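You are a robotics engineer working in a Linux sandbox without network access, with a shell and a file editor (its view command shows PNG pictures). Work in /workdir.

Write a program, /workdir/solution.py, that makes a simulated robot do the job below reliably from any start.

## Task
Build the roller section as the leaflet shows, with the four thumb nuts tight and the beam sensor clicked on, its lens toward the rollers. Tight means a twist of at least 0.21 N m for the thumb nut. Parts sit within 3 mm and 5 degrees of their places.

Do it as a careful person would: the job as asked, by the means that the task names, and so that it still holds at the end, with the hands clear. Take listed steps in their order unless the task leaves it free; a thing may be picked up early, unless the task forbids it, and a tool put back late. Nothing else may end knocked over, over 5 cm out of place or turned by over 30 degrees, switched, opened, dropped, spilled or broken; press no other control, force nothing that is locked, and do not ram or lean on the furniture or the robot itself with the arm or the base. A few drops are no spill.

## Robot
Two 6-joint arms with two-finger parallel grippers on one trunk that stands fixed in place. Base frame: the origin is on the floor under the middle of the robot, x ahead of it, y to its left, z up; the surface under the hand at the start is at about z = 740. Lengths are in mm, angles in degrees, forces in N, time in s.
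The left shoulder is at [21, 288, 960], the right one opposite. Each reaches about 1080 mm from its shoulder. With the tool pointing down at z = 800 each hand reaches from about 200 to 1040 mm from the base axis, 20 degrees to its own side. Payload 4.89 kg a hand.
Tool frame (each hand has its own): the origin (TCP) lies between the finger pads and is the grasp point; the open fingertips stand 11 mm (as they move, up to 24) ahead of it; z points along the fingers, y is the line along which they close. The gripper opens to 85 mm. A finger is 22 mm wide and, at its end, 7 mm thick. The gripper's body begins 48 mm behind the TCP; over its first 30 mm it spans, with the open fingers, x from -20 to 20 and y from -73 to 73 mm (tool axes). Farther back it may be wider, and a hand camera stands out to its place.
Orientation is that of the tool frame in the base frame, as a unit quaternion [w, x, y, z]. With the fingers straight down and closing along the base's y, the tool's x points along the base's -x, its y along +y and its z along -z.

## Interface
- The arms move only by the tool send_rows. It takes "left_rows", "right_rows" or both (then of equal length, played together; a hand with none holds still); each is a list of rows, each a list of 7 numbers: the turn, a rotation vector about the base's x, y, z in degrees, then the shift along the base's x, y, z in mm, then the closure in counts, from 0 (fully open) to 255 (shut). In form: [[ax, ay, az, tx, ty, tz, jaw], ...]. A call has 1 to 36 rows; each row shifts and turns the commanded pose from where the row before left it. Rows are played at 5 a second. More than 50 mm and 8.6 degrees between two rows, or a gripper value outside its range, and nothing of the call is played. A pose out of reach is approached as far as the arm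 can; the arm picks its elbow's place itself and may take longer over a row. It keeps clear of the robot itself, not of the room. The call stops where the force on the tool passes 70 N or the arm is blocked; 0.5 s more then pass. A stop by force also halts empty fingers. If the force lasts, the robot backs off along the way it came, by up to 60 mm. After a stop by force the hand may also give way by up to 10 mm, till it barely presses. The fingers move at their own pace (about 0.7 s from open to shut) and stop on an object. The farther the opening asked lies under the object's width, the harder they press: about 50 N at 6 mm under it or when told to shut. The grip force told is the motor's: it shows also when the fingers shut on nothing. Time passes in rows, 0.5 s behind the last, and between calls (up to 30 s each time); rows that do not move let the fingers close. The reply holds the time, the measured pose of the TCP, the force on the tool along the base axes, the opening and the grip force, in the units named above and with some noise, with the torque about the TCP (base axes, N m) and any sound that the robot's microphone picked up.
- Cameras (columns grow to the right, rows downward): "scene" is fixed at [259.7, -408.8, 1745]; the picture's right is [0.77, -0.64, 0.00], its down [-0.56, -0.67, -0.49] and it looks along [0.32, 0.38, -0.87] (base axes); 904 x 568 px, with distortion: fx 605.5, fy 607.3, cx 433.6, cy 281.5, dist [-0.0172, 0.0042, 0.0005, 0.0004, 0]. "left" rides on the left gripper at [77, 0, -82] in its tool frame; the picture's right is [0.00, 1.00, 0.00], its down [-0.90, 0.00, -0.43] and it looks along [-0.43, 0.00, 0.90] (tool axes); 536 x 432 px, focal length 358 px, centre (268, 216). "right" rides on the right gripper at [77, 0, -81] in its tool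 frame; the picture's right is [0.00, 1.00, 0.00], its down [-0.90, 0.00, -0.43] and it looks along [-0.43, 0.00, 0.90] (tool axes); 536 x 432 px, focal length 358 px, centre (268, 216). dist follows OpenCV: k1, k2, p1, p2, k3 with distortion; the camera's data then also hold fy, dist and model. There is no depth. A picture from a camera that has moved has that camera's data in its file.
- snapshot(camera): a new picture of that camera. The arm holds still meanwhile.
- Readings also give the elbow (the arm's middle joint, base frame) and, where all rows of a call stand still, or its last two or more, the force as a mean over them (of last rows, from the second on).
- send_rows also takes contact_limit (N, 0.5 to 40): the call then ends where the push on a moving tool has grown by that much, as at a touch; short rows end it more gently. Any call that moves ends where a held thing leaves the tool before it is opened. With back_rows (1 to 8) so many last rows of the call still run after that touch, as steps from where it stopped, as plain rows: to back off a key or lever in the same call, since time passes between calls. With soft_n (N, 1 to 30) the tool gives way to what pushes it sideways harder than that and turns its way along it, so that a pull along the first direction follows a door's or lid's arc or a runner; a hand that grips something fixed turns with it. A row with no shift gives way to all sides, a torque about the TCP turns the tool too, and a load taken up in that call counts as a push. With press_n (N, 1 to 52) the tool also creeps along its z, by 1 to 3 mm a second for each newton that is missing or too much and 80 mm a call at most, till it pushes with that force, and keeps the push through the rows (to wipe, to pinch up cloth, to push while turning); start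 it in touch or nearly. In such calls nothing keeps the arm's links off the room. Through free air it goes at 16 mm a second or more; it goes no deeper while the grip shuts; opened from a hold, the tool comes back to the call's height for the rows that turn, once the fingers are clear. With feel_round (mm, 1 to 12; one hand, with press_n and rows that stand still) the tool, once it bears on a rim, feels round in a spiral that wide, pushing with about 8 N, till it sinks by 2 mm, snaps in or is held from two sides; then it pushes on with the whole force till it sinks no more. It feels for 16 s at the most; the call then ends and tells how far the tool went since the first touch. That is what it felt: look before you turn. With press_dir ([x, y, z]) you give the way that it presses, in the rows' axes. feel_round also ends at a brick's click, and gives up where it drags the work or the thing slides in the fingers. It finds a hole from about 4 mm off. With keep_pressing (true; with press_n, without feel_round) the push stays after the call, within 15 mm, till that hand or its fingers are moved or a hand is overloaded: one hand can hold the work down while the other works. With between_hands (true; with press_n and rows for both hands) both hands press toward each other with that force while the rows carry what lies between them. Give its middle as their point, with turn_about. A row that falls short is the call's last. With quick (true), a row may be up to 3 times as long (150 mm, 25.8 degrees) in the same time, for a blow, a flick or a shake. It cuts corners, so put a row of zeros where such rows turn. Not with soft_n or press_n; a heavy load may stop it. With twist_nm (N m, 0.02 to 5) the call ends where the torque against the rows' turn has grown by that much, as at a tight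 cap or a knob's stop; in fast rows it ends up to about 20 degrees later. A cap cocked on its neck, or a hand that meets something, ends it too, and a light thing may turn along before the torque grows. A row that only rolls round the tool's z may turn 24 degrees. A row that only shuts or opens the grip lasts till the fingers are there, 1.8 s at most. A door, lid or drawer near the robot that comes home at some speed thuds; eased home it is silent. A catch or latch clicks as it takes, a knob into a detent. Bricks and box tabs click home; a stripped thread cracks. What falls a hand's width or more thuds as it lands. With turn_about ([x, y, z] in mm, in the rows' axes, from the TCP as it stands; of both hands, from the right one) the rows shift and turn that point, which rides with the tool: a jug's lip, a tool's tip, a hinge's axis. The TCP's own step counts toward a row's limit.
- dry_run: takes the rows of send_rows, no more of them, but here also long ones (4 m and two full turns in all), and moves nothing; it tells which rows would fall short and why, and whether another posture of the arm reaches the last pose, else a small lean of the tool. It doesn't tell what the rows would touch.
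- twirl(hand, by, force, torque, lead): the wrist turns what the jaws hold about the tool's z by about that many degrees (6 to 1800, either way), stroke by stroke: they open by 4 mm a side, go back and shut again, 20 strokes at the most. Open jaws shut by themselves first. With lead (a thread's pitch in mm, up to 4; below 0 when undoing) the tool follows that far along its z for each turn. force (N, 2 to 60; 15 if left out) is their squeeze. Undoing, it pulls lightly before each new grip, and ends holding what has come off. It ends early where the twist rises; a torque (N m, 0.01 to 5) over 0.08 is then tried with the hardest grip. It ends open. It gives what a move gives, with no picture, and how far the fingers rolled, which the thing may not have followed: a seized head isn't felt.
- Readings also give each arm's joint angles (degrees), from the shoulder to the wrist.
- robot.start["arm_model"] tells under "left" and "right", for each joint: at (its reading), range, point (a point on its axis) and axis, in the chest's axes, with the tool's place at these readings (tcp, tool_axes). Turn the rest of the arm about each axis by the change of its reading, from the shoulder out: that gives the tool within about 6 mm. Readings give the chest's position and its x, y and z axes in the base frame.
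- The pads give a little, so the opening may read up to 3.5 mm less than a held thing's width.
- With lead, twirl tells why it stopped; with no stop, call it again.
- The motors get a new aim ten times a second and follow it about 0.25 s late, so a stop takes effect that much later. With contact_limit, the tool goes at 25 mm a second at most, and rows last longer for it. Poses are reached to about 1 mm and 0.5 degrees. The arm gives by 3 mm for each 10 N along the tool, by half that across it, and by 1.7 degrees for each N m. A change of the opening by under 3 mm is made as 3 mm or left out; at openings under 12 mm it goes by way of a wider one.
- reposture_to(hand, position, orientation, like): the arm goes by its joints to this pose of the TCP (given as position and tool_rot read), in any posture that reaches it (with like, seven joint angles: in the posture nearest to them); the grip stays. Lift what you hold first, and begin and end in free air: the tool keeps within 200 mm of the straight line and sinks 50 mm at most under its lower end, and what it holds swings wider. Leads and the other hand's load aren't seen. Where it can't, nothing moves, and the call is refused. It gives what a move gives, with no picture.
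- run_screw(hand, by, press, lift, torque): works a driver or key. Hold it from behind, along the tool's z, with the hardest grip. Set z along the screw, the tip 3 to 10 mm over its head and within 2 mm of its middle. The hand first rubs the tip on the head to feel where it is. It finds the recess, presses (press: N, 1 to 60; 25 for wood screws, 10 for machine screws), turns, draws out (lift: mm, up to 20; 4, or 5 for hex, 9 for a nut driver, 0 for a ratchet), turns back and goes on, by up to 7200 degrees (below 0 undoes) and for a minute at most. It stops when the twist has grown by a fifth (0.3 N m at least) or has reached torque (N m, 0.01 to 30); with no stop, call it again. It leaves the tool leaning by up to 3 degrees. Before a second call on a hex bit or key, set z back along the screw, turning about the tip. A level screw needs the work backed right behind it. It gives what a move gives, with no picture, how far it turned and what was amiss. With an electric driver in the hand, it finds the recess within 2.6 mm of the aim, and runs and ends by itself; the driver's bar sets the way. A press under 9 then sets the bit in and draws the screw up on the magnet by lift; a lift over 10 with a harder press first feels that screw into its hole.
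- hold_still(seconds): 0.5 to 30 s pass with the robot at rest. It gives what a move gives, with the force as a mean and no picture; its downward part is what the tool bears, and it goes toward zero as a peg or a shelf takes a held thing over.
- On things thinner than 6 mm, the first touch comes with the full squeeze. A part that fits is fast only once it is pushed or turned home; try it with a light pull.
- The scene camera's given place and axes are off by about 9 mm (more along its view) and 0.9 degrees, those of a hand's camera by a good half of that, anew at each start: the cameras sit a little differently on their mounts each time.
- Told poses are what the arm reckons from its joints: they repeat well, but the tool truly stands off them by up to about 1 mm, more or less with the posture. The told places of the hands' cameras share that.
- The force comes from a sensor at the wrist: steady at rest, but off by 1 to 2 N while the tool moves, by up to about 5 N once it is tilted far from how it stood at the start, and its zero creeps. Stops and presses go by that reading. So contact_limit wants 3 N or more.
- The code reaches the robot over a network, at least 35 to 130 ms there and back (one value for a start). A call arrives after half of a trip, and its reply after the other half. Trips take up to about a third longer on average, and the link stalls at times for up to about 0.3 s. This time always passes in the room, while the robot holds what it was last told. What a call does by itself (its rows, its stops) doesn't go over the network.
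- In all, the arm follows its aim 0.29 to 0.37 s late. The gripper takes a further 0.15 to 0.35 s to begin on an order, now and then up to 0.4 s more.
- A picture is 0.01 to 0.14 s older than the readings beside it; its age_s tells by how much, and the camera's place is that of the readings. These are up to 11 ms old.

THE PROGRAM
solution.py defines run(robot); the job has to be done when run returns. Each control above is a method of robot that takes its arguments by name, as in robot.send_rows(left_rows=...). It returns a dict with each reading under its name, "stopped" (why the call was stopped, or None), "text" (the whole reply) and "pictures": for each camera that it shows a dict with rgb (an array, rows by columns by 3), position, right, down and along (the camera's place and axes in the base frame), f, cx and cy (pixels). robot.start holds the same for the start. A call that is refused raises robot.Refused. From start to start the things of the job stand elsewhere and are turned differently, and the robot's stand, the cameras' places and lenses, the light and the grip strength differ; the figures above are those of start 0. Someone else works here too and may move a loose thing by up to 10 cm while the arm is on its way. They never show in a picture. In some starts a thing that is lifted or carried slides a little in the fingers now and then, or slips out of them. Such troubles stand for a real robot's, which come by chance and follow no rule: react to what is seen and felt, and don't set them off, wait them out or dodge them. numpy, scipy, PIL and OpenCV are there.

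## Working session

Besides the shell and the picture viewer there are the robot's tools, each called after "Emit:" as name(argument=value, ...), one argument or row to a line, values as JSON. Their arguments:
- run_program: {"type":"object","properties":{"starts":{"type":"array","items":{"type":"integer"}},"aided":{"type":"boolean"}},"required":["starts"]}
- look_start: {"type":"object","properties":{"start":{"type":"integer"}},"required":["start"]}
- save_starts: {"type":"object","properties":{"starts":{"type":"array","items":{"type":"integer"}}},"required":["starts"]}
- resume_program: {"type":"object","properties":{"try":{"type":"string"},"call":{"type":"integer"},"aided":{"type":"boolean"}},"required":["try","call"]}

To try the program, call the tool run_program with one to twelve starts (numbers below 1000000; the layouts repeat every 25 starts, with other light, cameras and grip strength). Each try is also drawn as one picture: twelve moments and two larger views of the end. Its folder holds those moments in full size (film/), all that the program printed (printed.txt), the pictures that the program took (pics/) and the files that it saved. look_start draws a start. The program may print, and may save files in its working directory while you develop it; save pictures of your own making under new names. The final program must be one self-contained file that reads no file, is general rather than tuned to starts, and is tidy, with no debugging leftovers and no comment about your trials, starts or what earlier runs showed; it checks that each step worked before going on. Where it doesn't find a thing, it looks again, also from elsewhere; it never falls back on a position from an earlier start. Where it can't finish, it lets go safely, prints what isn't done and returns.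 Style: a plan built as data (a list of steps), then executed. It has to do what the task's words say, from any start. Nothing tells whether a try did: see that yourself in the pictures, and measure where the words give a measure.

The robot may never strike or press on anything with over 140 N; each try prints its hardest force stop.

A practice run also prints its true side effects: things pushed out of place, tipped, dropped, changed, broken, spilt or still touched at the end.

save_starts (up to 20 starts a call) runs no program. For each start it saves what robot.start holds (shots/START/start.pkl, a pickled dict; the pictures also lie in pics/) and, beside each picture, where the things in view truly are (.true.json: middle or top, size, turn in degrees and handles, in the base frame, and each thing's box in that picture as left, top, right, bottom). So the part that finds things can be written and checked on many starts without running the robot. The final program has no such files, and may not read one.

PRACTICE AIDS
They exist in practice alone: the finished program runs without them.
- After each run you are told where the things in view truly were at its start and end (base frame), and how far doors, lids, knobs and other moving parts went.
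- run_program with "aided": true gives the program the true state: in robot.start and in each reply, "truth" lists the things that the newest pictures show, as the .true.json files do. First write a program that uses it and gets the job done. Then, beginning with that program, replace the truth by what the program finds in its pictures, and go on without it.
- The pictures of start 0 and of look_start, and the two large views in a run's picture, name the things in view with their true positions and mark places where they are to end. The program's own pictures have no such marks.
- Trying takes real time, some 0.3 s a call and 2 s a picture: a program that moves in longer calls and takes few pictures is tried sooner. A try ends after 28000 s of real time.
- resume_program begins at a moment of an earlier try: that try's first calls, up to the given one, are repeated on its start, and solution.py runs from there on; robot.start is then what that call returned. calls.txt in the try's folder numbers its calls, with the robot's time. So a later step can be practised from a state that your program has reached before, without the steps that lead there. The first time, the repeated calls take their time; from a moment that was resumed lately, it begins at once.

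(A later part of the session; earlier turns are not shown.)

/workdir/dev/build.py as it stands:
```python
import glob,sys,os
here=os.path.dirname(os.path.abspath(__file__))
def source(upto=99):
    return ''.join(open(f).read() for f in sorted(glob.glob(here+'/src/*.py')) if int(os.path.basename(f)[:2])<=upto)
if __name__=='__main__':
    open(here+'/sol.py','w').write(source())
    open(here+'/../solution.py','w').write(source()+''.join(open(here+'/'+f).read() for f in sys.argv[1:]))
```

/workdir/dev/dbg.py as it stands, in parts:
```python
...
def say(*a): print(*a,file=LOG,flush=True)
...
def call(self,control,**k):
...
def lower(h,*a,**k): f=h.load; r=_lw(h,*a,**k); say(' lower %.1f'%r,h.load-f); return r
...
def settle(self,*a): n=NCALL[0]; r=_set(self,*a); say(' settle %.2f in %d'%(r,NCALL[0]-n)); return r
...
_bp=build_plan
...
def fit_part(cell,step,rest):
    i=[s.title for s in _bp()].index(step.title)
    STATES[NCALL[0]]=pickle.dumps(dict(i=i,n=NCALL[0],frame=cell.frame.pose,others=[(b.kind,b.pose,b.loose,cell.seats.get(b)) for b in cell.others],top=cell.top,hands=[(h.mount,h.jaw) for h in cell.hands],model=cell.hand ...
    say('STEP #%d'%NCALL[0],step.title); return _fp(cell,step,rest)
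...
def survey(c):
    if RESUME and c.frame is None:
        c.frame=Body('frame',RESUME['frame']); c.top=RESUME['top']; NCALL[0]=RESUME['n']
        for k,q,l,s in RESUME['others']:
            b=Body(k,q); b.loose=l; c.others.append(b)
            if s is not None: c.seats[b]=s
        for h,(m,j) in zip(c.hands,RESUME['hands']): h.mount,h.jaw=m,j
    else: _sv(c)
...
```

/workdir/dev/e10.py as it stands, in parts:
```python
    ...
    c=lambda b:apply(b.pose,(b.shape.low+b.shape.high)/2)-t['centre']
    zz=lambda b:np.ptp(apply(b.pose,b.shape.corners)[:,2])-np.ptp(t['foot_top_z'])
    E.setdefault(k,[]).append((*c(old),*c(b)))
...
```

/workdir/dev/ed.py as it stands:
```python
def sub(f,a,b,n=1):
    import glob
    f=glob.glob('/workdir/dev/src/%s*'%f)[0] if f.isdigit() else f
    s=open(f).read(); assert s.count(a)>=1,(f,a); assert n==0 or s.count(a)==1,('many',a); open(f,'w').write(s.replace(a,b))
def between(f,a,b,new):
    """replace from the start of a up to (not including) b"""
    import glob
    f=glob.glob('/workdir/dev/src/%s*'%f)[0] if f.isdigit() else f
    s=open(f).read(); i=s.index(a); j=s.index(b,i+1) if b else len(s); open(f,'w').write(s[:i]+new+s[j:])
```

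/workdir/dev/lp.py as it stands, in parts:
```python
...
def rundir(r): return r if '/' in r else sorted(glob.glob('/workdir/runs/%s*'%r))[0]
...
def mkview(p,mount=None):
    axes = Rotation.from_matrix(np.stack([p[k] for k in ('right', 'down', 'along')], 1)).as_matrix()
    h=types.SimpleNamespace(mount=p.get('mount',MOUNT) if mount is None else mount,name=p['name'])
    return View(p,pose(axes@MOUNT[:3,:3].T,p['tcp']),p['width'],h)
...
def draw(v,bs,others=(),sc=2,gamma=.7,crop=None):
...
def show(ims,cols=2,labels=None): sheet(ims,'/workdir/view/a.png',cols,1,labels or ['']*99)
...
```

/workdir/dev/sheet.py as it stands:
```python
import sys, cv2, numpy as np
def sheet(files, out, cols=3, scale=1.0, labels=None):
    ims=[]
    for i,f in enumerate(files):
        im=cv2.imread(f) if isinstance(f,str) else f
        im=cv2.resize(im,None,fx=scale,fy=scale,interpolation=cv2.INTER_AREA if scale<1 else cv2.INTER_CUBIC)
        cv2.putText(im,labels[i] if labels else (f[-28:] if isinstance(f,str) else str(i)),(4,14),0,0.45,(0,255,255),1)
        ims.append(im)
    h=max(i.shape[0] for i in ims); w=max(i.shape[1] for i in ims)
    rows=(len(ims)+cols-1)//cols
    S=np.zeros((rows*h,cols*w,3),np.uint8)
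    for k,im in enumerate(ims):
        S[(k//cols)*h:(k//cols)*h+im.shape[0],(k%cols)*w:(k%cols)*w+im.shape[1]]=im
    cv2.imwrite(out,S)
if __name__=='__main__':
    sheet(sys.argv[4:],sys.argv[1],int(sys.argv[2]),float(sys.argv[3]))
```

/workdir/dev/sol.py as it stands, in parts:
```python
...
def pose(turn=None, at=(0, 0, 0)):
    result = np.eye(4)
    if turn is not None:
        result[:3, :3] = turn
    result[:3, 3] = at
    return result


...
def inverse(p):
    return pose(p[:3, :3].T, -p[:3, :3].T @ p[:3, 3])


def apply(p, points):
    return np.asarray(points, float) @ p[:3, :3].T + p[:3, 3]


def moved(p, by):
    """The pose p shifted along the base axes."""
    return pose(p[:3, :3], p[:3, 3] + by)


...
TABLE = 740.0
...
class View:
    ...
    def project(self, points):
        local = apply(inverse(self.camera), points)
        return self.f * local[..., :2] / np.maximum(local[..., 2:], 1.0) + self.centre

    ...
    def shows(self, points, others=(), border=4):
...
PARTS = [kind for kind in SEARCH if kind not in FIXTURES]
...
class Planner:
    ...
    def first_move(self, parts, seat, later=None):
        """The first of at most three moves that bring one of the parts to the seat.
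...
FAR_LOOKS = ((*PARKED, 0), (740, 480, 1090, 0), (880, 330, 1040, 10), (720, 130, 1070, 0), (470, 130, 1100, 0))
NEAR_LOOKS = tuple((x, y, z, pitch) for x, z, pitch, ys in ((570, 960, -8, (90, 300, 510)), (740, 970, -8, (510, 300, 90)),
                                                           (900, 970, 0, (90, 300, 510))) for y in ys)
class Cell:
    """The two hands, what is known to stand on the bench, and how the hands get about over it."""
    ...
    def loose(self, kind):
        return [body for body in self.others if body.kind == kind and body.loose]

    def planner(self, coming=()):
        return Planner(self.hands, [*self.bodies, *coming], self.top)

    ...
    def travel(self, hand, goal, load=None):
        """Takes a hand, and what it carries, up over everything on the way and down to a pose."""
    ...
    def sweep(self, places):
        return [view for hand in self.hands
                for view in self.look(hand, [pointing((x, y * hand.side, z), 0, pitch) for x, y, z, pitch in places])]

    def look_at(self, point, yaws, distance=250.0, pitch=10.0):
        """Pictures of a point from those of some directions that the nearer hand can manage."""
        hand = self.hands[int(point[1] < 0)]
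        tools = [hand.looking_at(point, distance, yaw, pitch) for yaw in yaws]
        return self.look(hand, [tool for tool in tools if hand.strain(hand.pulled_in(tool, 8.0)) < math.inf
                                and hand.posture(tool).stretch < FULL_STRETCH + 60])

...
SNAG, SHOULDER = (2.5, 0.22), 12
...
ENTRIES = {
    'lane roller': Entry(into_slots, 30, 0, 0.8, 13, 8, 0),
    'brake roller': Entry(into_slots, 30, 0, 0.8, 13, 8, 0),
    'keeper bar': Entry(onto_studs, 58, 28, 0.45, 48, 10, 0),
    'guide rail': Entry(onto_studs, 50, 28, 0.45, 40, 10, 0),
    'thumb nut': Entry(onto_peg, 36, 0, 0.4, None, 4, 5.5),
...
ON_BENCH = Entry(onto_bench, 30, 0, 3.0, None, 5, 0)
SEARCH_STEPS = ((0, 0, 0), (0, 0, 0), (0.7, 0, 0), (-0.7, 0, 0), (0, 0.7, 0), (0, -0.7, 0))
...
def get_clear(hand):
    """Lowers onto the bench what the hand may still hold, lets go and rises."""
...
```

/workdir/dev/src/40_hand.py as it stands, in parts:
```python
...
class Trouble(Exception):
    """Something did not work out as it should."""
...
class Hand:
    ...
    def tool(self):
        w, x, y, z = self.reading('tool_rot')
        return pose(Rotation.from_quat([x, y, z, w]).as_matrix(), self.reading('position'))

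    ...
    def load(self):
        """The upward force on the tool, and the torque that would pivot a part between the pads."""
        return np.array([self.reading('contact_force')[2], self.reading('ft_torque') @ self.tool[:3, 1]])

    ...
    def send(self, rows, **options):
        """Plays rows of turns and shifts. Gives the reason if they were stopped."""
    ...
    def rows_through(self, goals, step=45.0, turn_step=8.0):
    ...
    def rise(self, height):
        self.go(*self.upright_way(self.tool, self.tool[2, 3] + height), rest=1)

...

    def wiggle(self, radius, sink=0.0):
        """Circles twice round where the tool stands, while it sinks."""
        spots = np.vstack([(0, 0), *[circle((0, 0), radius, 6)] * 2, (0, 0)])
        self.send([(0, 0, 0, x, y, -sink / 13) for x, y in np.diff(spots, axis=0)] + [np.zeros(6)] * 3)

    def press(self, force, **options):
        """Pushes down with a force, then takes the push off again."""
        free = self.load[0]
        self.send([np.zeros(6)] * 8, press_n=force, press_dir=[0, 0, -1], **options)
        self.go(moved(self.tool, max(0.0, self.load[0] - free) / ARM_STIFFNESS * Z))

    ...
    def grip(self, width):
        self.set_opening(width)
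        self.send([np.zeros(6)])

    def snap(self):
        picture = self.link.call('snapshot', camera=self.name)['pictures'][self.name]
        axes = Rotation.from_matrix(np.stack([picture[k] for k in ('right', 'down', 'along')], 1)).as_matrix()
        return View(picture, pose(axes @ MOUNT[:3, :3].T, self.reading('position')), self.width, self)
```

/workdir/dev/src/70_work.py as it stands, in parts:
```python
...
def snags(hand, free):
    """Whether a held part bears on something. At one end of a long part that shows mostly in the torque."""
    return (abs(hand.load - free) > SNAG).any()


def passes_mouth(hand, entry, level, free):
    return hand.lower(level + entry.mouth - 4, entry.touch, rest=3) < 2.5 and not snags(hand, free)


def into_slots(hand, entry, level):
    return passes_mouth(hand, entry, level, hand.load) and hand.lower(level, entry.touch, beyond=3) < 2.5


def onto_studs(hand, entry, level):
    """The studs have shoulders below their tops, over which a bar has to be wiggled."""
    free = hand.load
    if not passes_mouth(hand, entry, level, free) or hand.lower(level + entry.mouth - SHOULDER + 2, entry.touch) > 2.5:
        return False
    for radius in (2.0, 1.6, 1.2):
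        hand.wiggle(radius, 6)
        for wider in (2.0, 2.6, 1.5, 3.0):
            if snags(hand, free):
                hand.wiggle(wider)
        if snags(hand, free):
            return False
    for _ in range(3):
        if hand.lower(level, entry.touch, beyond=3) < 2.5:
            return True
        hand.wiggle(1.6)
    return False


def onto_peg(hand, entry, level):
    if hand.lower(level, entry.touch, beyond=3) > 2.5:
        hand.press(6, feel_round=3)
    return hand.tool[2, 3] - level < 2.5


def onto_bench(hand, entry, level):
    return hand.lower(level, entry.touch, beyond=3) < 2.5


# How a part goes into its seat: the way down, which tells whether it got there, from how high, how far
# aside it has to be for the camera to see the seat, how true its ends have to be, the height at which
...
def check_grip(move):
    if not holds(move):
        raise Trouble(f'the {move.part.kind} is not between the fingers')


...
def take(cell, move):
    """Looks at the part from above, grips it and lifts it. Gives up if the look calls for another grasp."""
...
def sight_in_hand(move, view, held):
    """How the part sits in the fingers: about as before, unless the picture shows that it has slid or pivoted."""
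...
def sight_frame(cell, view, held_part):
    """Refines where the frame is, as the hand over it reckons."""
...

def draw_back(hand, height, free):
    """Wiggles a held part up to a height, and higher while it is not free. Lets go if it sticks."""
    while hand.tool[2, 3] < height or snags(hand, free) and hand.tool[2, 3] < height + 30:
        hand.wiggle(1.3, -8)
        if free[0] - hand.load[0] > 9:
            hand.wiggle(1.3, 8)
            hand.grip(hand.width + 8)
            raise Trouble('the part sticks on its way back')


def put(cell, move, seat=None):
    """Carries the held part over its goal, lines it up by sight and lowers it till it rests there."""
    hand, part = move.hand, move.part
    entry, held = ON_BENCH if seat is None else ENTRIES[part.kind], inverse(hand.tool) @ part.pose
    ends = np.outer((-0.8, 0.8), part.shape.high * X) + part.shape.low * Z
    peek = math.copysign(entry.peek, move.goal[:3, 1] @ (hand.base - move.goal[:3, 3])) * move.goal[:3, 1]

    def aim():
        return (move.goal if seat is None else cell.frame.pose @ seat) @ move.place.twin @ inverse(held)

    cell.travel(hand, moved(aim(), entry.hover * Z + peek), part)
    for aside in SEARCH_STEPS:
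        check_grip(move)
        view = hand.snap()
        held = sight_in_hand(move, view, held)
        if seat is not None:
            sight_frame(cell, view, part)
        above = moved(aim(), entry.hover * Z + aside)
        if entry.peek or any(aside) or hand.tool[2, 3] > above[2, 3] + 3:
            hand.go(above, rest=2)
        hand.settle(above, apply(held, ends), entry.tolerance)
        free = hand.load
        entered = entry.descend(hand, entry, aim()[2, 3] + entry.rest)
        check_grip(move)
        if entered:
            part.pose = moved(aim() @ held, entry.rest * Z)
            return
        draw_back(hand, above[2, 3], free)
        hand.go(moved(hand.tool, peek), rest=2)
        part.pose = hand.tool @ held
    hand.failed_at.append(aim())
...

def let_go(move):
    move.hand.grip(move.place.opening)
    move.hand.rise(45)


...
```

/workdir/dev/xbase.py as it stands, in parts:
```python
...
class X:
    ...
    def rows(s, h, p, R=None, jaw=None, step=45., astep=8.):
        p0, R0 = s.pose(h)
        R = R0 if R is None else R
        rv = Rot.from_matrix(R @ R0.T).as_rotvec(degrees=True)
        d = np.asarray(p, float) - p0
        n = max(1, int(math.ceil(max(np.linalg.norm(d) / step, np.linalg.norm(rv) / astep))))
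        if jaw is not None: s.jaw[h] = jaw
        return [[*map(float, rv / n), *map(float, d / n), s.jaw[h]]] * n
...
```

```bash
cd /workdir/dev; python3 - <<'E'
from ed import *
sub('40','''    def wiggle(self''','''    def weigh(self):
        self.send([np.zeros(6)] * 4)
        return self.load

    def wiggle(self''')
between('70','def passes_mouth','# How a part goes into','''def passes_mouth(hand, entry, level, free):
    return hand.lower(level + entry.mouth - 4, entry.touch, rest=3) < 2.5 and not snags(hand, free)


def onto_bench(hand, entry, level, _):
    return hand.lower(level, entry.touch, beyond=3) < 2.5


def into_slots(hand, entry, level, free):
    return passes_mouth(hand, entry, level, free) and onto_bench(hand, entry, level, free)


def onto_studs(hand, entry, level, free):
    """The studs have shoulders below their tops, over which a bar has to be wiggled."""
    if not passes_mouth(hand, entry, level, free):
        return False
    hand.lower(level + entry.mouth - SHOULDER + 2, entry.touch)
    for radius in (2.0, 1.6, 1.2):
        hand.wiggle(radius, 6)
        for wider in (2.6, 1.8, 3.2, 2.4):
            if snags(hand, free):
                hand.wiggle(wider)
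        if snags(hand, free):
            return False
    for _ in range(3):
        if onto_bench(hand, entry, level, free):
            return True
        hand.wiggle(1.6)
    return False


def onto_peg(hand, entry, level, free):
    if not onto_bench(hand, entry, level, free):
        hand.press(6, feel_round=3)
    return hand.tool[2, 3] - level < 2.5


''')
between('70','def draw_back(','def let_go','''def draw_back(hand, height, free):
    """Wiggles a held part up to a height. Lets go of it if it sticks."""
    for _ in range(math.ceil((height - hand.tool[2, 3]) / 10)):
        hand.wiggle(1.3, -10)
        if free[0] - hand.load[0] > 9:
            hand.wiggle(1.3, 10)
            hand.grip(hand.width + 8)
            raise Trouble('the part sticks on its way back')


def put(cell, move, seat=None):
    """Carries the held part over its goal, lines it up by sight and lowers it till it rests there."""
    hand, part = move.hand, move.part
    entry, held = ON_BENCH if seat is None else ENTRIES[part.kind], inverse(hand.tool) @ part.pose
    ends = np.outer((-0.8, 0.8), part.shape.high * X) + part.shape.low * Z
    peek = math.copysign(entry.peek, move.goal[:3, 1] @ (hand.base - move.goal[:3, 3])) * move.goal[:3, 1]
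    droop = 0.16 * part.shape.high[0] * part.shape.long

    def aim():
        return (move.goal if seat is None else cell.frame.pose @ seat) @ move.place.twin @ inverse(held)

    cell.travel(hand, moved(aim(), entry.hover * Z + peek), part)
    for aside in SEARCH_STEPS:
        free = hand.weigh()
        check_grip(move)
        view = hand.snap()
        held = sight_in_hand(move, view, held)
        if seat is not None:
            sight_frame(cell, view, part)
        above = moved(aim(), entry.hover * Z + aside)
        hand.go(moved(hand.tool, 0.4 * entry.peek * Z), moved(above, (4 + 0.3 * entry.peek) * Z), above, rest=2)
        hand.settle(above, apply(held, ends), entry.tolerance)
        entered = entry.descend(hand, entry, aim()[2, 3] + entry.rest, free)
        check_grip(move)
        if entered:
            part.pose = moved(aim() @ held, entry.rest * Z)
            return
        draw_back(hand, above[2, 3] + droop, free)
        hand.go(moved(hand.tool, peek), rest=2)
        part.pose = hand.tool @ held
    hand.failed_at.append(aim())
    raise Trouble(f'the {part.kind} does not go into its place')


''')
E
cat > x17.py <<'E'

# drop experiment
import random
def fake_drop(cell,move,goal):
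    hand=move.hand; rows=[]
    _go=hand.go
    def go(*goals,**k): rows.extend(hand.rows_through(goals))
    hand.go=go; cell.travel(hand,goal,move.part); del hand.go
    n=min(len(rows)-2,random.choice([0,1,2,3,4,5,6,7,8,10,12,14]))
    R=[[*map(float,r),255] for r in rows[:n+3]]
    for r in R[max(0,n-1):]: r[6]=int(255*(1-(move.grasp.width+6)/85.3))
    hand.jaw=R[-1][6]
    hand.link.call('send_rows',**{hand.name+'_rows':R}); return n
def _run(robot):
    cell=Cell(robot); cell.survey(); random.seed(int(cell.frame.at[0]*10))
    plan=[s for s in _bp() if s.action is fit_part]
    nseat=random.choice([0,3,8])
    rollers=plan[:8]; rest=plan[8:]; random.shuffle(rest)
    todo=[(s,False) for s in rollers[:nseat]]+[(s,True) for s in rollers[nseat:nseat+3]]+[(s,True) for s in rest]
    for step,drop in todo:
        try:
            if not drop: fit_part(cell,step,[]); continue
            parts=[p for p in cell.loose(step.kind) if not any(o.loose and o.at[2]>p.at[2]+4 and np.linalg.norm(o.at-p.at)<120 and o.kind.endswith('roller') and p.kind=='keeper bar' for o in cell.others)]
            if not parts: continue
            goal=cell.frame.pose@step.seat
            move=cell.planner().first_move(parts,goal)
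            if not move or move.pick.cost>8 or not take(cell,move): continue
            hand=move.hand
            n=fake_drop(cell,move,moved(move.goal@move.place.twin@move.grasp.tool,ENTRIES[step.kind].hover*Z))
            at=hand.tool[:3,3].copy(); cell.others.remove(move.part); hand.rise(60)
            i0=len(PICS); cell.look_at(np.r_[(hand.tool@inverse(move.grasp.tool))[:2,3],TABLE+20],(-70,0,70),300)
            say('DROP',step.kind,'row',n,'at',at,'from',move.part.at.round(),'pics',i0,len(PICS))
        except Trouble as t:
            say('! skip',t)
            for h in cell.hands: get_clear(h)
    say('SWEEP',len(PICS)); cell.sweep(FAR_LOOKS); cell.sweep(NEAR_LOOKS)
E
python3 build.py dbg.py x17.py; python3 lint.py | grep -v unused
```

```text
attr? part sum 508
long lines 13 of 1854
```

Emit:
run_program(
  starts=[2,5,6,8,9,11],
  aided=true,
)

```text
start 2: the program ran to its end; ended at 480 s after 264 calls; force stops 0; side effects: none; picture: runs/028_start2/film.png
truly, at the start (base frame, mm): roller frame middle [765.0, 85.0, 787.0], turned -90.0 degrees; lane roller middle [917.0, 432.0, 752.0], turned 100.0 degrees; lane roller middle [711.0, 531.0, 752.0], turned 170.0 degrees; lane roller middle [855.0, 395.0, 764.0], turned -88.0 degrees; lane roller middle [639.0, 104.0, 759.0], turned -87.0 degrees; lane roller middle [811.0, -224.0, 764.0], turned -94.0 degrees; brake roller middle [867.0, -228.0, 764.0], turned -94.0 degrees; lane roller middle [1011.0, -230.0, 752.0], turned -116.0 degrees; lane roller middle [755.0, -220.0, 764.0], turned -94.0 degrees; keeper bar middle [628.0, 282.0, 744.0], turned -89.0 degrees; guide rail middle [560.0, 270.0, 754.0], turned 100.0 degrees; keeper bar middle [623.0, -175.0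, 744.0], turned -91.0 degrees; guide rail middle [535.0, -67.0, 754.0], turned 81.0 degrees; end stop middle [976.0, 77.0, 768.0], turned 175.0 degrees; thumb nut middle [557.0, 558.0, 748.0], turned 17.0 degrees; thumb nut middle [574.0, 471.0, 748.0], turned -63.0 degrees
truly, at the end (base frame, mm): roller frame middle [765.0, 85.0, 787.0], turned -90.0 degrees; lane roller middle [922.0, 430.0, 753.0], turned 102.0 degrees; lane roller middle [709.0, 531.0, 753.0], turned 170.0 degrees; lane roller middle [724.0, 424.0, 757.0], turned -151.0 degrees; lane roller middle [585.0, 110.0, 753.0], turned -95.0 degrees; lane roller middle [811.0, -224.0, 764.0], turned -94.0 degrees; brake roller middle [867.0, -228.0, 764.0], turned -94.0 degrees; lane roller middle [1011.0, -230.0, 752.0], turned -116.0 degrees; lane roller middle [755.0, -220.0, 764.0], turned -94.0 degrees; keeper bar middle [787.0, 139.0, 756.0], turned -93.0 degrees; guide rail middle [649.0, 117.0, 754.0], turned 91.0 degrees; guide rail middle [528.0, -67.0, 754.0], turned 85.0 degrees; end stop middle [928.0, 3.0, 760.0], turned -147.0 degrees; thumb nut middle [595.0, 508.0, 753.0], turned 95.0 degrees; thumb nut middle [752.0, 357.0, 753.0], turned 73.0 degrees; beam sensor middle [931.0, 89.0, 751.0], turned -121.0 degrees

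start 5: the program ran to its end; ended at 804 s after 395 calls; force stops 0; side effects: none; picture: runs/028_start5/film.png
truly, at the start (base frame, mm): roller frame middle [788.0, 68.0, 787.0], turned -88.0 degrees; lane roller middle [859.0, 407.0, 764.0], turned -96.0 degrees; lane roller middle [915.0, 401.0, 764.0], turned -96.0 degrees; lane roller middle [1040.0, 462.0, 755.0], turned 8.0 degrees; lane roller middle [581.0, 390.0, 752.0], turned 92.0 degrees; lane roller middle [764.0, -281.0, 764.0], turned -93.0 degrees; brake roller middle [630.0, -367.0, 752.0], turned -99.0 degrees; lane roller middle [876.0, -287.0, 764.0], turned -93.0 degrees; lane roller middle [575.0, -88.0, 752.0], turned -92.0 degrees; keeper bar middle [631.0, 238.0, 744.0], turned -91.0 degrees; guide rail middle [556.0, 289.0, 754.0], turned -90.0 degrees; keeper bar middle [627.0, -102.0, 744.0], turned -86.0 degrees; guide rail middle [555.0, -74.0, 754.0], turned -92.0 degrees; end stop middle [937.0, -222.0, 768.0], turned 4.0 degrees; thumb nut middle [619.0, 542.0, 748.0], turned 141.0 degrees; thumb nut middle [741.0, 554.0, 748.0], turned 78.0 degrees
truly, at the end (base frame, mm): roller frame middle [788.0, 68.0, 787.0], turned -88.0 degrees; lane roller middle [785.0, 173.0, 776.0], turned -178.0 degrees; lane roller middle [783.0, 215.0, 776.0], turned -178.0 degrees; lane roller middle [789.0, 47.0, 776.0], turned 2.0 degrees; lane roller middle [786.0, 131.0, 776.0], turned -178.0 degrees; lane roller middle [788.0, 89.0, 776.0], turned -178.0 degrees; keeper bar middle [631.0, 239.0, 744.0], turned -91.0 degrees; guide rail middle [775.0, 524.0, 754.0], turned -135.0 degrees; keeper bar middle [627.0, -104.0, 744.0], turned -86.0 degrees; guide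 rail middle [762.0, -263.0, 773.0], turned 45.0 degrees; end stop middle [922.0, -210.0, 768.0], turned -7.0 degrees; thumb nut middle [620.0, 541.0, 748.0], turned 155.0 degrees; thumb nut middle [663.0, 257.0, 748.0], turned -14.0 degrees; beam sensor middle [955.0, 236.0, 751.0], turned 153.0 degrees; roller holder middle [792.0, -282.0, 754.0], turned -93.0 degrees; supplies carton middle [1190.0, -425.0, 785.0], turned -86.0 degrees

start 6: the program ran to its end; ended at 685 s after 360 calls; force stops 0; side effects: none; picture: runs/028_start6/film.png
truly, at the start (base frame, mm): roller frame middle [791.0, 38.0, 787.0], turned -84.0 degrees; lane roller middle [747.0, 345.0, 764.0], turned -90.0 degrees; lane roller middle [803.0, 345.0, 764.0], turned -90.0 degrees; lane roller middle [918.0, 377.0, 752.0], turned 80.0 degrees; lane roller middle [707.0, 487.0, 752.0], turned -179.0 degrees; lane roller middle [624.0, -425.0, 752.0], turned -11.0 degrees; brake roller middle [747.0, -296.0, 764.0], turned 90.0 degrees; lane roller middle [859.0, -295.0, 764.0], turned -90.0 degrees; lane roller middle [644.0, -266.0, 760.0], turned 83.0 degrees; keeper bar middle [531.0, 87.0, 744.0], turned -88.0 degrees; guide rail middle [590.0, 219.0, 754.0], turned -94.0 degrees; keeper bar middle [639.0, -218.0, 744.0], turned -89.0 degrees; guide rail middle [569.0, -168.0, 754.0], turned -91.0 degrees; end stop middle [962.0, 34.0, 768.0], turned 3.0 degrees; thumb nut middle [602.0, 429.0, 748.0], turned -141.0 degrees; thumb nut middle [626.0, 544.0, 748.0], turned 74.0 degrees
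truly, at the end (base frame, mm): roller frame middle [791.0, 38.0, 787.0], turned -84.0 degrees; lane roller middle [784.0, 101.0, 776.0], turned -174.0 degrees; lane roller middle [780.0, 143.0, 776.0], turned -174.0 degrees; lane roller middle [917.0, 376.0, 753.0], turned 80.0 degrees; lane roller middle [776.0, 184.0, 776.0], turned -174.0 degrees; lane roller middle [793.0, -260.0, 771.0], turned -55.0 degrees; lane roller middle [694.0, -152.0, 784.0], turned 51.0 degrees; keeper bar middle [532.0, 89.0, 744.0], turned -88.0 degrees; guide rail middle [587.0, 222.0, 754.0], turned -92.0 degrees; keeper bar middle [633.0, -219.0, 744.0], turned -88.0 degrees; guide rail middle [585.0, -90.0, 748.0], turned -91.0 degrees; end stop middle [947.0, -3.0, 749.0], turned 9.0 degrees; thumb nut middle [600.0, 427.0, 748.0], turned -144.0 degrees; thumb nut middle [631.0, 425.0, 753.0], turned 68.0 degrees; beam sensor middle [950.0, 238.0, 751.0], turned 116.0 degrees; roller holder middle [775.0, -295.0, 754.0], turned -90.0 degrees

start 8: the program ran to its end; ended at 517 s after 276 calls; force stops 0; side effects: none; picture: runs/028_start8/film.png
truly, at the start (base frame, mm): roller frame middle [776.0, 39.0, 787.0], turned -91.0 degrees; lane roller middle [747.0, 345.0, 764.0], turned -90.0 degrees; lane roller middle [803.0, 345.0, 764.0], turned -90.0 degrees; lane roller middle [934.0, 356.0, 755.0], turned 6.0 degrees; lane roller middle [737.0, 492.0, 752.0], turned -2.0 degrees; lane roller middle [755.0, -289.0, 764.0], turned -90.0 degrees; brake roller middle [811.0, -289.0, 764.0], turned -90.0 degrees; lane roller middle [980.0, -265.0, 752.0], turned 100.0 degrees; lane roller middle [658.0, -77.0, 752.0], turned -84.0 degrees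; keeper bar middle [628.0, 198.0, 744.0], turned 88.0 degrees; guide rail middle [578.0, 190.0, 754.0], turned -90.0 degrees; keeper bar middle [620.0, -201.0, 744.0], turned -91.0 degrees; guide rail middle [570.0, -155.0, 754.0], turned -90.0 degrees; end stop middle [919.0, -44.0, 768.0], turned -2.0 degrees; thumb nut middle [616.0, 414.0, 748.0], turned 20.0 degrees; thumb nut middle [534.0, 169.0, 748.0], turned 167.0 degrees
truly, at the end (base frame, mm): roller frame middle [776.0, 39.0, 787.0], turned -91.0 degrees; lane roller middle [748.0, 292.0, 773.0], turned -94.0 degrees; lane roller middle [813.0, 321.0, 769.0], turned -101.0 degrees; lane roller middle [934.0, 356.0, 755.0], turned 6.0 degrees; lane roller middle [735.0, 492.0, 753.0], turned -2.0 degrees; lane roller middle [755.0, -289.0, 764.0], turned -90.0 degrees; brake roller middle [811.0, -289.0, 764.0], turned -90.0 degrees; lane roller middle [980.0, -265.0, 752.0], turned 100.0 degrees; lane roller middle [636.0, -79.0, 753.0], turned -88.0 degrees; keeper bar middle [627.0, 200.0, 744.0], turned 88.0 degrees; guide rail middle [661.0, 74.0, 748.0], turned -87.0 degrees; keeper bar middle [617.0, -202.0, 744.0], turned -88.0 degrees; guide rail middle [837.0, 21.0, 760.0], turned -93.0 degrees; end stop middle [899.0, -40.0, 749.0], turned 1.0 degrees; thumb nut middle [518.0, -225.0, 748.0], turned 115.0 degrees; thumb nut middle [577.0, -420.0, 748.0], turned -148.0 degrees

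start 9: the program ran to its end; ended at 517 s after 280 calls; force stops 0; side effects: none; picture: runs/028_start9/film.png
truly, at the start (base frame, mm): roller frame middle [765.0, 34.0, 787.0], turned -91.0 degrees; lane roller middle [960.0, 343.0, 752.0], turned -68.0 degrees; lane roller middle [803.0, 345.0, 764.0], turned -90.0 degrees; lane roller middle [708.0, 350.0, 757.0], turned 119.0 degrees; lane roller middle [762.0, 481.0, 752.0], turned -167.0 degrees; lane roller middle [747.0, -295.0, 764.0], turned -90.0 degrees; brake roller middle [803.0, -295.0, 764.0], turned -90.0 degrees; lane roller middle [859.0, -295.0, 764.0], turned -90.0 degrees; lane roller middle [691.0, -295.0, 764.0], turned -90.0 degrees; keeper bar middle [630.0, 230.0, 744.0], turned -90.0 degrees; guide rail middle [547.0, 198.0, 754.0], turned -86.0 degrees; keeper bar middle [620.0, -145.0, 744.0], turned -92.0 degrees; guide rail middle [549.0, -160.0, 754.0], turned -84.0 degrees; end stop middle [961.0, -207.0, 768.0], turned -17.0 degrees; thumb nut middle [596.0, 491.0, 748.0], turned 148.0 degrees; thumb nut middle [542.0, 439.0, 748.0], turned 31.0 degrees
truly, at the end (base frame, mm):

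start 11: the program ran to its end; ended at 661 s after 349 calls; force stops 0; side effects: none; picture: runs/028_start11/film.png
truly, at the start (base frame, mm): roller frame middle [852.0, -38.0, 787.0], turned -86.0 degrees; lane roller middle [979.0, 310.0, 752.0], turned -81.0 degrees; lane roller middle [856.0, 279.0, 764.0], turned -93.0 degrees; lane roller middle [912.0, 276.0, 764.0], turned -93.0 degrees; lane roller middle [713.0, 296.0, 752.0], turned 88.0 degrees; lane roller middle [989.0, -402.0, 752.0], turned 72.0 degrees; brake roller middle [797.0, -484.0, 752.0], turned 7.0 degrees; lane roller middle [777.0, -397.0, 757.0], turned 6.0 degrees; lane roller middle [667.0, -210.0, 760.0], turned 88.0 degrees; keeper bar middle [665.0, 174.0, 744.0], turned -90.0 degrees; guide rail middle [618.0, 150.0, 754.0], turned -95.0 degrees; keeper bar middle [673.0, -189.0, 744.0], turned -87.0 degrees; guide rail middle [585.0, -231.0, 754.0], turned -91.0 degrees; end stop middle [1027.0, -78.0, 768.0], turned -176.0 degrees; thumb nut middle [630.0, 372.0, 748.0], turned 66.0 degrees; thumb nut middle [662.0, 476.0, 748.0], turned -59.0 degrees
truly, at the end (base frame, mm):
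```

```bash
cd /workdir/dev; grep -h -E "^(DROP|SWEEP|!|Trace)" ../runs/028*/log.txt | cut -c1-120 | sed 's/  */ /g; s/lane roller/lane/; s/thumb //; s/\.[0-9]*//g' | awk '{printf "%s; ", $0} /SWEEP/{print ""}' | cut -c1-1300; cat > e12.py <<'E'
from lp import *
import re
def drops(r):
    P=load(r); 
    for l in open(rundir(r)+'/log.txt'):
        if l.startswith('DROP'):
            w=l.split(); yield ' '.join(w[1:3]),int(w[4]),P[int(w[-2]):int(w[-1])]
if __name__=='__main__':
    ims=[];lab=[]
    for r in sys.argv[1].split(','):
        for k,n,ps in drops(r):
            if ps:
                p=ps[len(ps)//2]; ims.append(cv2.resize(((p['rgb'][:300,60:476,::-1]/255)**.75*255).astype(np.uint8),None,fx=.58,fy=.58,interpolation=cv2.INTER_AREA)); lab.append('%s %s %d'%(r[9:],k[:9],n))
    show(ims,7,lab)
E
python3 e12.py 028_start2,028_start5,028_start6
```

```text
DROP guide rail row 1 at [621 200 887] from [619 151 779] pics 41 44; DROP nut row 6 at [ 803 -381 879] from [ 707 -543 773] pics 45 48; DROP guide rail row 0 at [ 584 -284 867] from [ 585 -231 778] pics 49 52; DROP keeper bar row 1 at [ 675 -261 878] from [ 673 -190 769] pics 53 56; DROP nut row 12 at [ 775 -168 884] from [ 604 -501 773] pics 57 60; DROP keeper bar row 12 at [933 21 871] from [664 174 770] pics 61 63; DROP nut row 3 at [680 321 878] from [630 372 774] pics 64 67; DROP end stop row 1 at [1020 -90 911] from [1036 -77 793] pics 68 70; DROP nut row 13 at [758 82 885] from [661 476 774] pics 71 74; SWEEP 74; 
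DROP lane row 3 at [895 387 879] from [916 432 777] pics 17 20; DROP lane row 8 at [788 261 880] from [855 395 789] pics 21 24; DROP lane row 0 at [691 534 859] from [711 530 777] pics 25 28; DROP keeper bar row 0 at [ 621 -233 856] from [ 623 -176 769] pics 29 32; DROP nut row 6 at [712 339 878] from [574 471 773] pics 33 36; DROP guide rail row 9 at [680 138 882] from [560 270 779] pics 37 40; DROP keeper bar row 10 at [851 142 871] from [628 280 769] pics 41 44; DROP nut row 1 at [ 737 -365 878 ] from [ 737 -366 773] pics 45 48; DROP nut row 5 at [607 418 878] from [557 557 773] pics 49 52; DROP end stop row 12 at [808 -41 911] from [980 76 791] pics 53 56; ! sight the beam sensor is not where it was; ! skip the beam sensor is not where it was; DROP nut row 8 at [680 -74 878] from [ 681 -316 773] pics 58 61; ! sight the guide rail is not where it was; ! skip the guide rail is not where it was; SWEEP 62; 
DROP keeper bar row 1 at [631 309 879] from [631 237 768] pics 45 48; DROP keeper bar row 0 at [ 632 -174 856] from [ 627 -102 770] pics 49 52; DROP nut row 0 at [619 541 856] from [619 541 773] pics 53 56; DROP beam sensor row 3 at [896 239 892] from [952 241 775] pics 57 60; DROP guide rail row 2 at [745 467 890] from [775 525 778] pics 61 64; DROP nut row 6 at [721 371 878] from [742 554 773] pics 65 68; DROP end stop row 4 at [ 878 -184 859] from [ 937 -221 793] pics 69 72; DROP nut row 2 at [ 544 -191 878 ] from [ 517 -213 773] pics 73 76; DROP nut row 12 at [ 829 -117 878] from [ 573 -452 773] pics 77 80; DROP guide rail row 12 at [ 690 -102 889] from [ 691 -529 778] pics 81 84; SWEEP 84; 
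DROP lane row 1 at [914 357 876] from [918 377 777] pics 44 47; DROP lane row 8 at [725 -93 881 ] from [ 644 -267 785] pics 48 51; DROP lane row 8 at [ 811 -147 881] from [ 859 -295 789] pics 52 55; DROP nut row 5 at [ 608 -274 878] from [ 552 -365 773] pics 56 59; DROP nut row 0 at [601 428 857] from [602 429 774] pics 60 63; DROP beam sensor row 3 at [833 297 837] from [965 212 776] pics 64 67; ! sight the keeper bar is not where it was; ! skip the keeper bar is not where it was; DROP nut row 7 at [884 -78 887] from [ 951 -229 773] pics 69 72; DROP end stop row 8 at [875 -43 910] from [964 32 793] pics 73 76; DROP nut row 6 at [656 366 879] from [626 544 773] pics 77 80; DROP keeper bar row 2 at [566 154 878] from [531 87 768] pics 81 84; DROP guide rail row 2 at [612 239 890 ] from [591 218 779] pics 85 88; DROP guide rail row 8 at [779 35 888] from [ 568 -167 779] pics 89 92; SWEEP 92; 
DROP lane row 1 at [716 492 879] from [737 492 776] pics 17 20; DROP lane row 4 at [792 283 882] from [802 345 788] pics 21 24; DROP lane row 6 at [751 222 882] from [747 345 789] pics 25 28; DROP guide rail row 9 at [692 92 882] from [578 190 778] pics 29 32; DROP keeper bar row 1 at [628 256 878] from [627 199 769] pics 33 36; ! skip the fingers do not get round the nut; DROP end stop row 1 at [914 -58 911] from [919 -42 792] pics 38 41; DROP guide rail row 12 at [861 90 882] from [ 570 -155 779] pics 42 45; DROP nut row 7 at [694 167 885] from [534 169 773] pics 46 49; DROP beam sensor row 10 at [738 214 869] from [937 247 776] pics 50 53; DROP nut row 0 at [616 413 856] from [617 414 773] pics 54 57; DROP keeper bar row 1 at [ 618 -258 878] from [ 619 -201 769] pics 58 61; DROP nut row 0 at [ 522 -231 856] from [ 521 -231 774] pics 62 65; SWEEP 65; 
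DROP lane row 7 at [773 247 880] from [804 345 788] pics 17 20; DROP lane row 5 at [720 265 881] from [708 349 781] pics 21 24; DROP lane row 6 at [808 176 835] from [960 343 777] pics 25 28; DROP nut row 0 at [ 580 -373 857] from [ 581 -374 773] pics 29 32; DROP nut row 4 at [589 345 878] from [543 439 773] pics 33 36; ! skip the end stop is not between the fingers; DROP keeper bar row 5 at [740 189 878 ] from [630 230 769] pics 38 41; DROP beam sensor row 4 at [850 302 825 ] from [973 141 776] pics 42 45; DROP guide rail row 5 at [680 176 888] from [548 198 779] pics 46 49; DROP keeper bar row 9 at [679 -22 871] from [ 619 -146 769] pics 50 53; DROP nut row 8 at [758 279 878] from [596 491 773] pics 54 57; DROP nut row 6 at [ 809 -274 878] from [ 772 -456 773] pics 58 61; DROP guide rail row 2 at [ 572 -184 889 ] from [ 549 -160 779] pics 62 65; SWEEP 65; 
```

View /workdir/view/a.png

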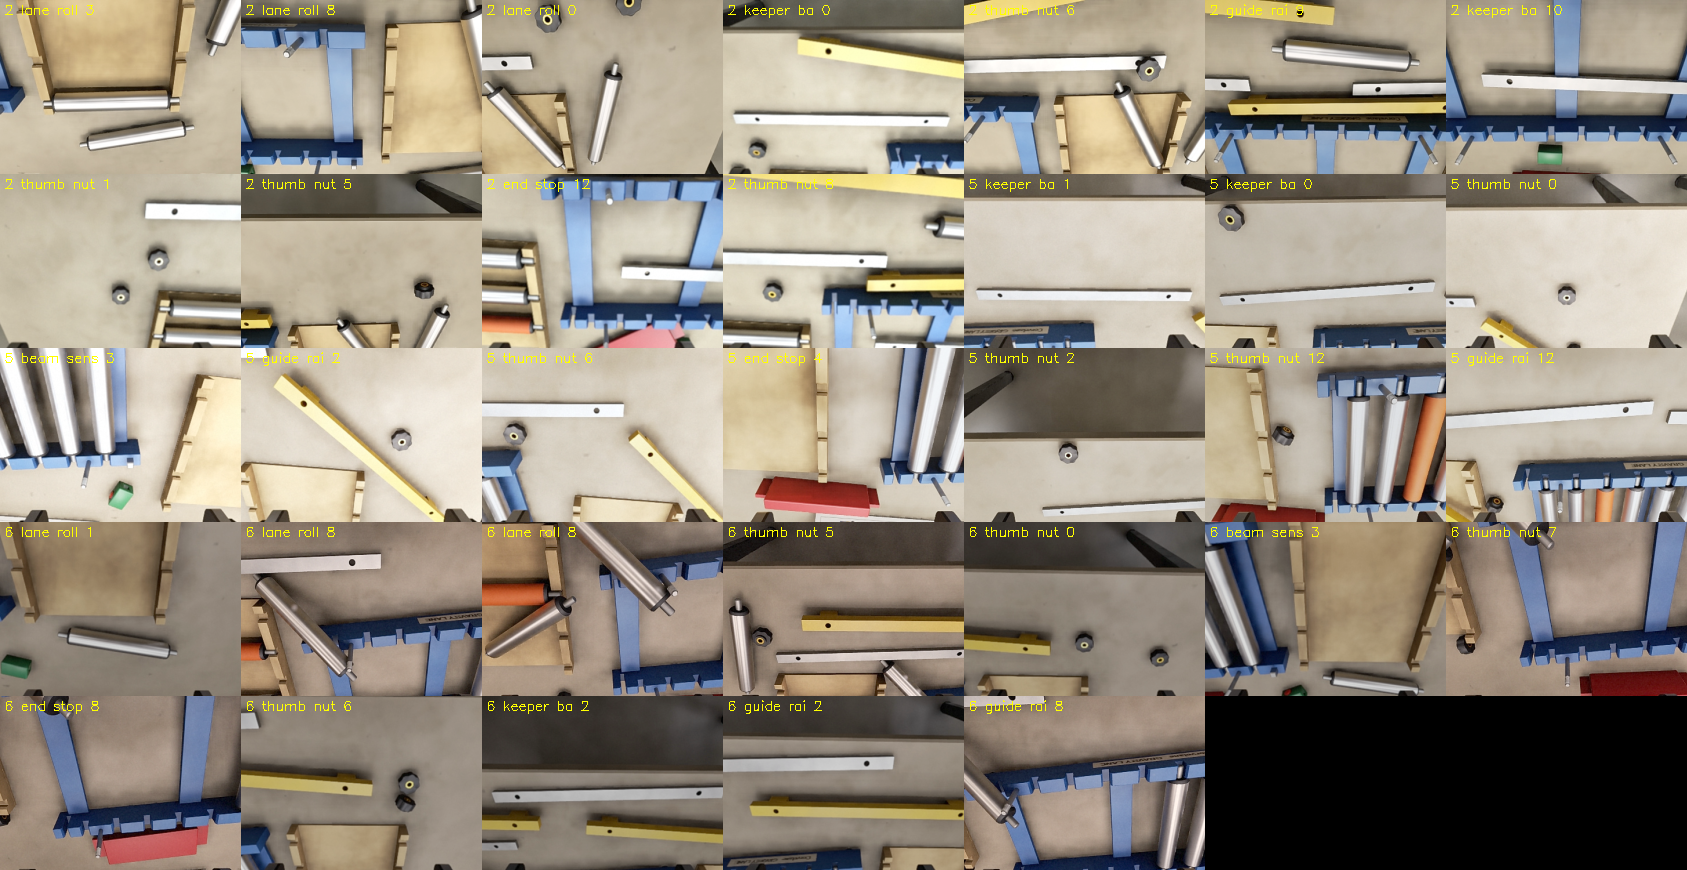

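```bash
cd /workdir/dev; cat > e13.py <<'E'
from lp import *
R={}
for r in sorted(glob.glob('/workdir/runs/028*')):
    P=load(r); 
    T=[]
    for p in P[int([l for l in open(r+'/log.txt') if l.startswith('SWEEP')][0].split()[1]):]:
        for t in p['truth']:
            if t['name'] in PARTS and not any(t['name']==u['name'] and np.linalg.norm(np.subtract(t['centre'],u['centre']))<4 for u in T): T.append(t)
    for t in T: R.setdefault(t['name'],[]).append('%s:z%d-%d/t%d'%(r[23:],t['foot_top_z'][0]-740,t['foot_top_z'][1]-740,t['tilt']))
for k,v in R.items(): print(k,len(v),' '.join(x for x in v if not (k.endswith('roller') and ('z0-25' in x or 'z12-36' in x or 'z24-48' in x))))
E
python3 e13.py; python3 e12.py 028_start8,028_start9,028_start11
```

```text
lane roller 35 11:z23-49/t5 11:z20-52/t23 11:z20-52/t23 2:z-4-29/t28 2:z1-33/t158 2:z-3-28/t161 2:z-3-28/t74 5:z20-52/t158 5:z22-50/t6 5:z19-53/t135 6:z-1-26/t4 6:z-1-63/t21 6:z-7-96/t91 8:z-2-68/t67 8:z-2-61/t35 8:z0-31/t2 8:z-4-29/t28
brake roller 5 6:z11-36/t1
keeper bar 10 11:z48-56/t0 11:z0-8/t0 2:z12-20/t0 2:z0-8/t0 5:z0-8/t0 5:z0-8/t0 6:z0-8/t0 6:z0-8/t0 8:z0-8/t0 8:z0-8/t0
guide rail 10 11:z0-16/t90 11:z0-28/t0 2:z0-28/t0 2:z0-28/t0 5:z0-28/t0 5:z0-65/t171 6:z0-28/t0 6:z0-16/t90 8:z0-16/t90 8:z-1-41/t3
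end stop 5 11:z0-56/t0 2:z0-40/t65 5:z0-56/t0 6:z0-18/t90 8:z0-18/t90
thumb nut 10 11:z0-16/t180 11:z0-16/t0 2:z-5-31/t90 2:z5-21/t0 5:z0-16/t0 5:z0-16/t0 6:z0-16/t0 6:z-5-31/t90 8:z0-16/t0 8:z0-16/t180
beam sensor 1 2:z0-22/t90
```

View /workdir/view/a.png

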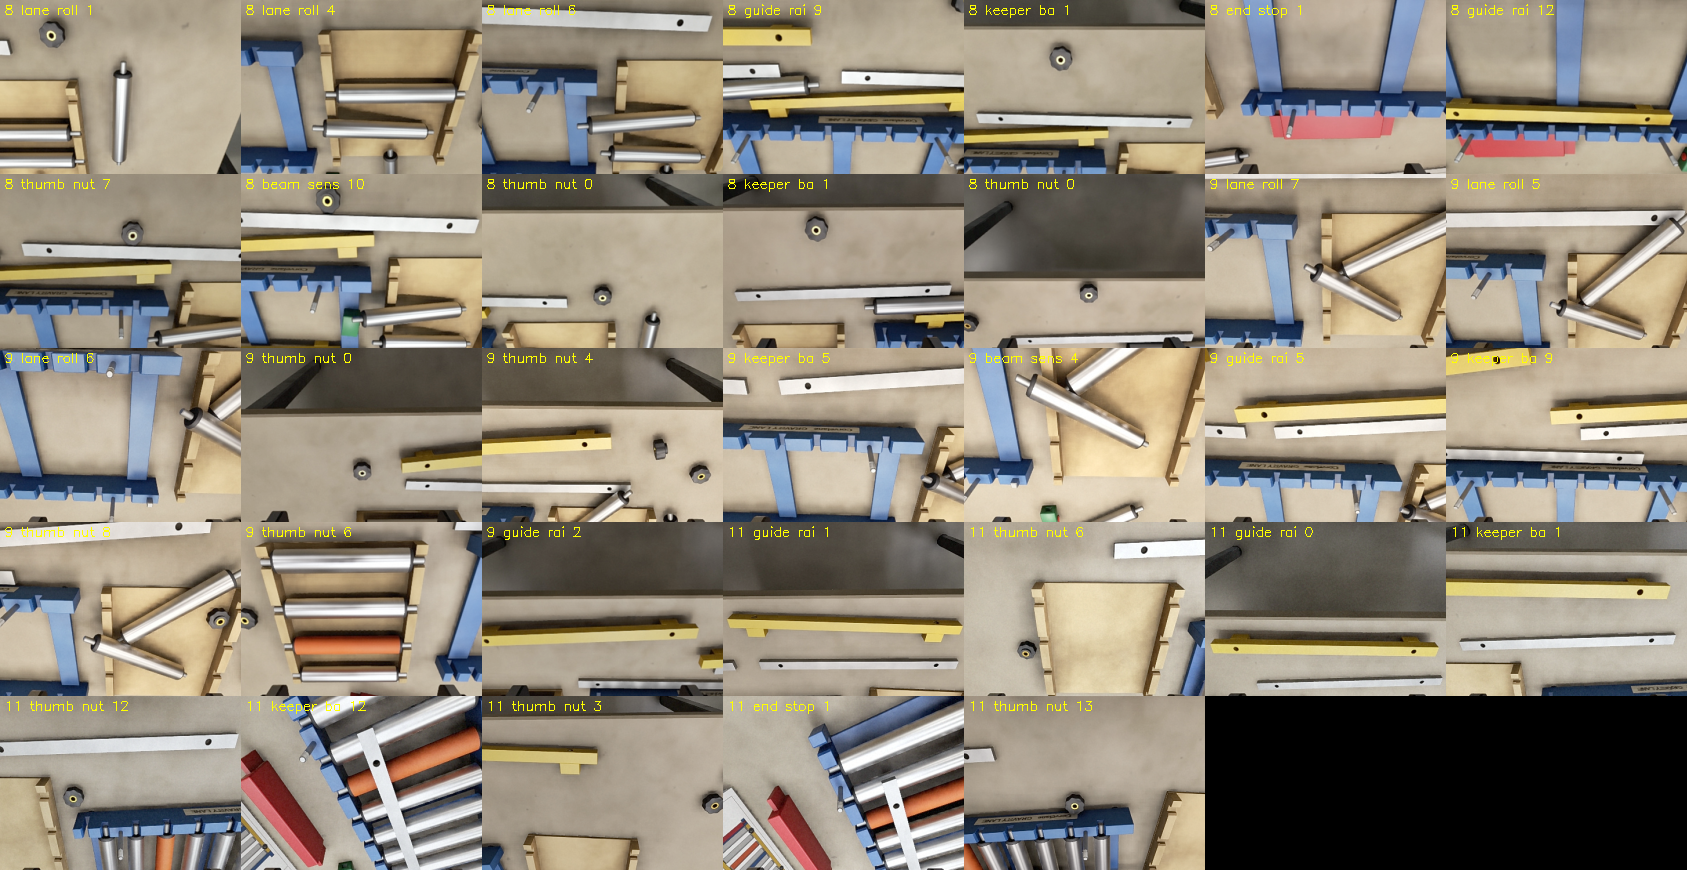

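```bash
cd /workdir/dev; python3 - <<'E'
from lp import *
ims=[];lab=[]
for r in sorted(glob.glob('/workdir/runs/028*'))+['/workdir/runs/025_start10']:
    P=load(r); C=[]
    for i,p in enumerate(P):
        for t in p['truth'] or ():
            if t['name']=='thumb nut' and t['tilt']>30:
                v=mkview(p); c=np.array(t['centre']); 
                if v.shows(c[None],border=40)[0]: C.append((np.linalg.norm(v.eye-c),i,v,c,t))
    for d,i,v,c,t in sorted(C,key=lambda x:x[0])[:4]:
        x,y=v.project(c); h=int(20*358/d); ims.append(cv2.resize(draw(v,[],sc=4,gamma=.5,crop=(x,y,h)),(230,230))); lab.append('%s %d t%d d%d'%(r[23:],i,t['tilt'],d))
show(ims,7,lab)
E
```

```text
(no output)
```

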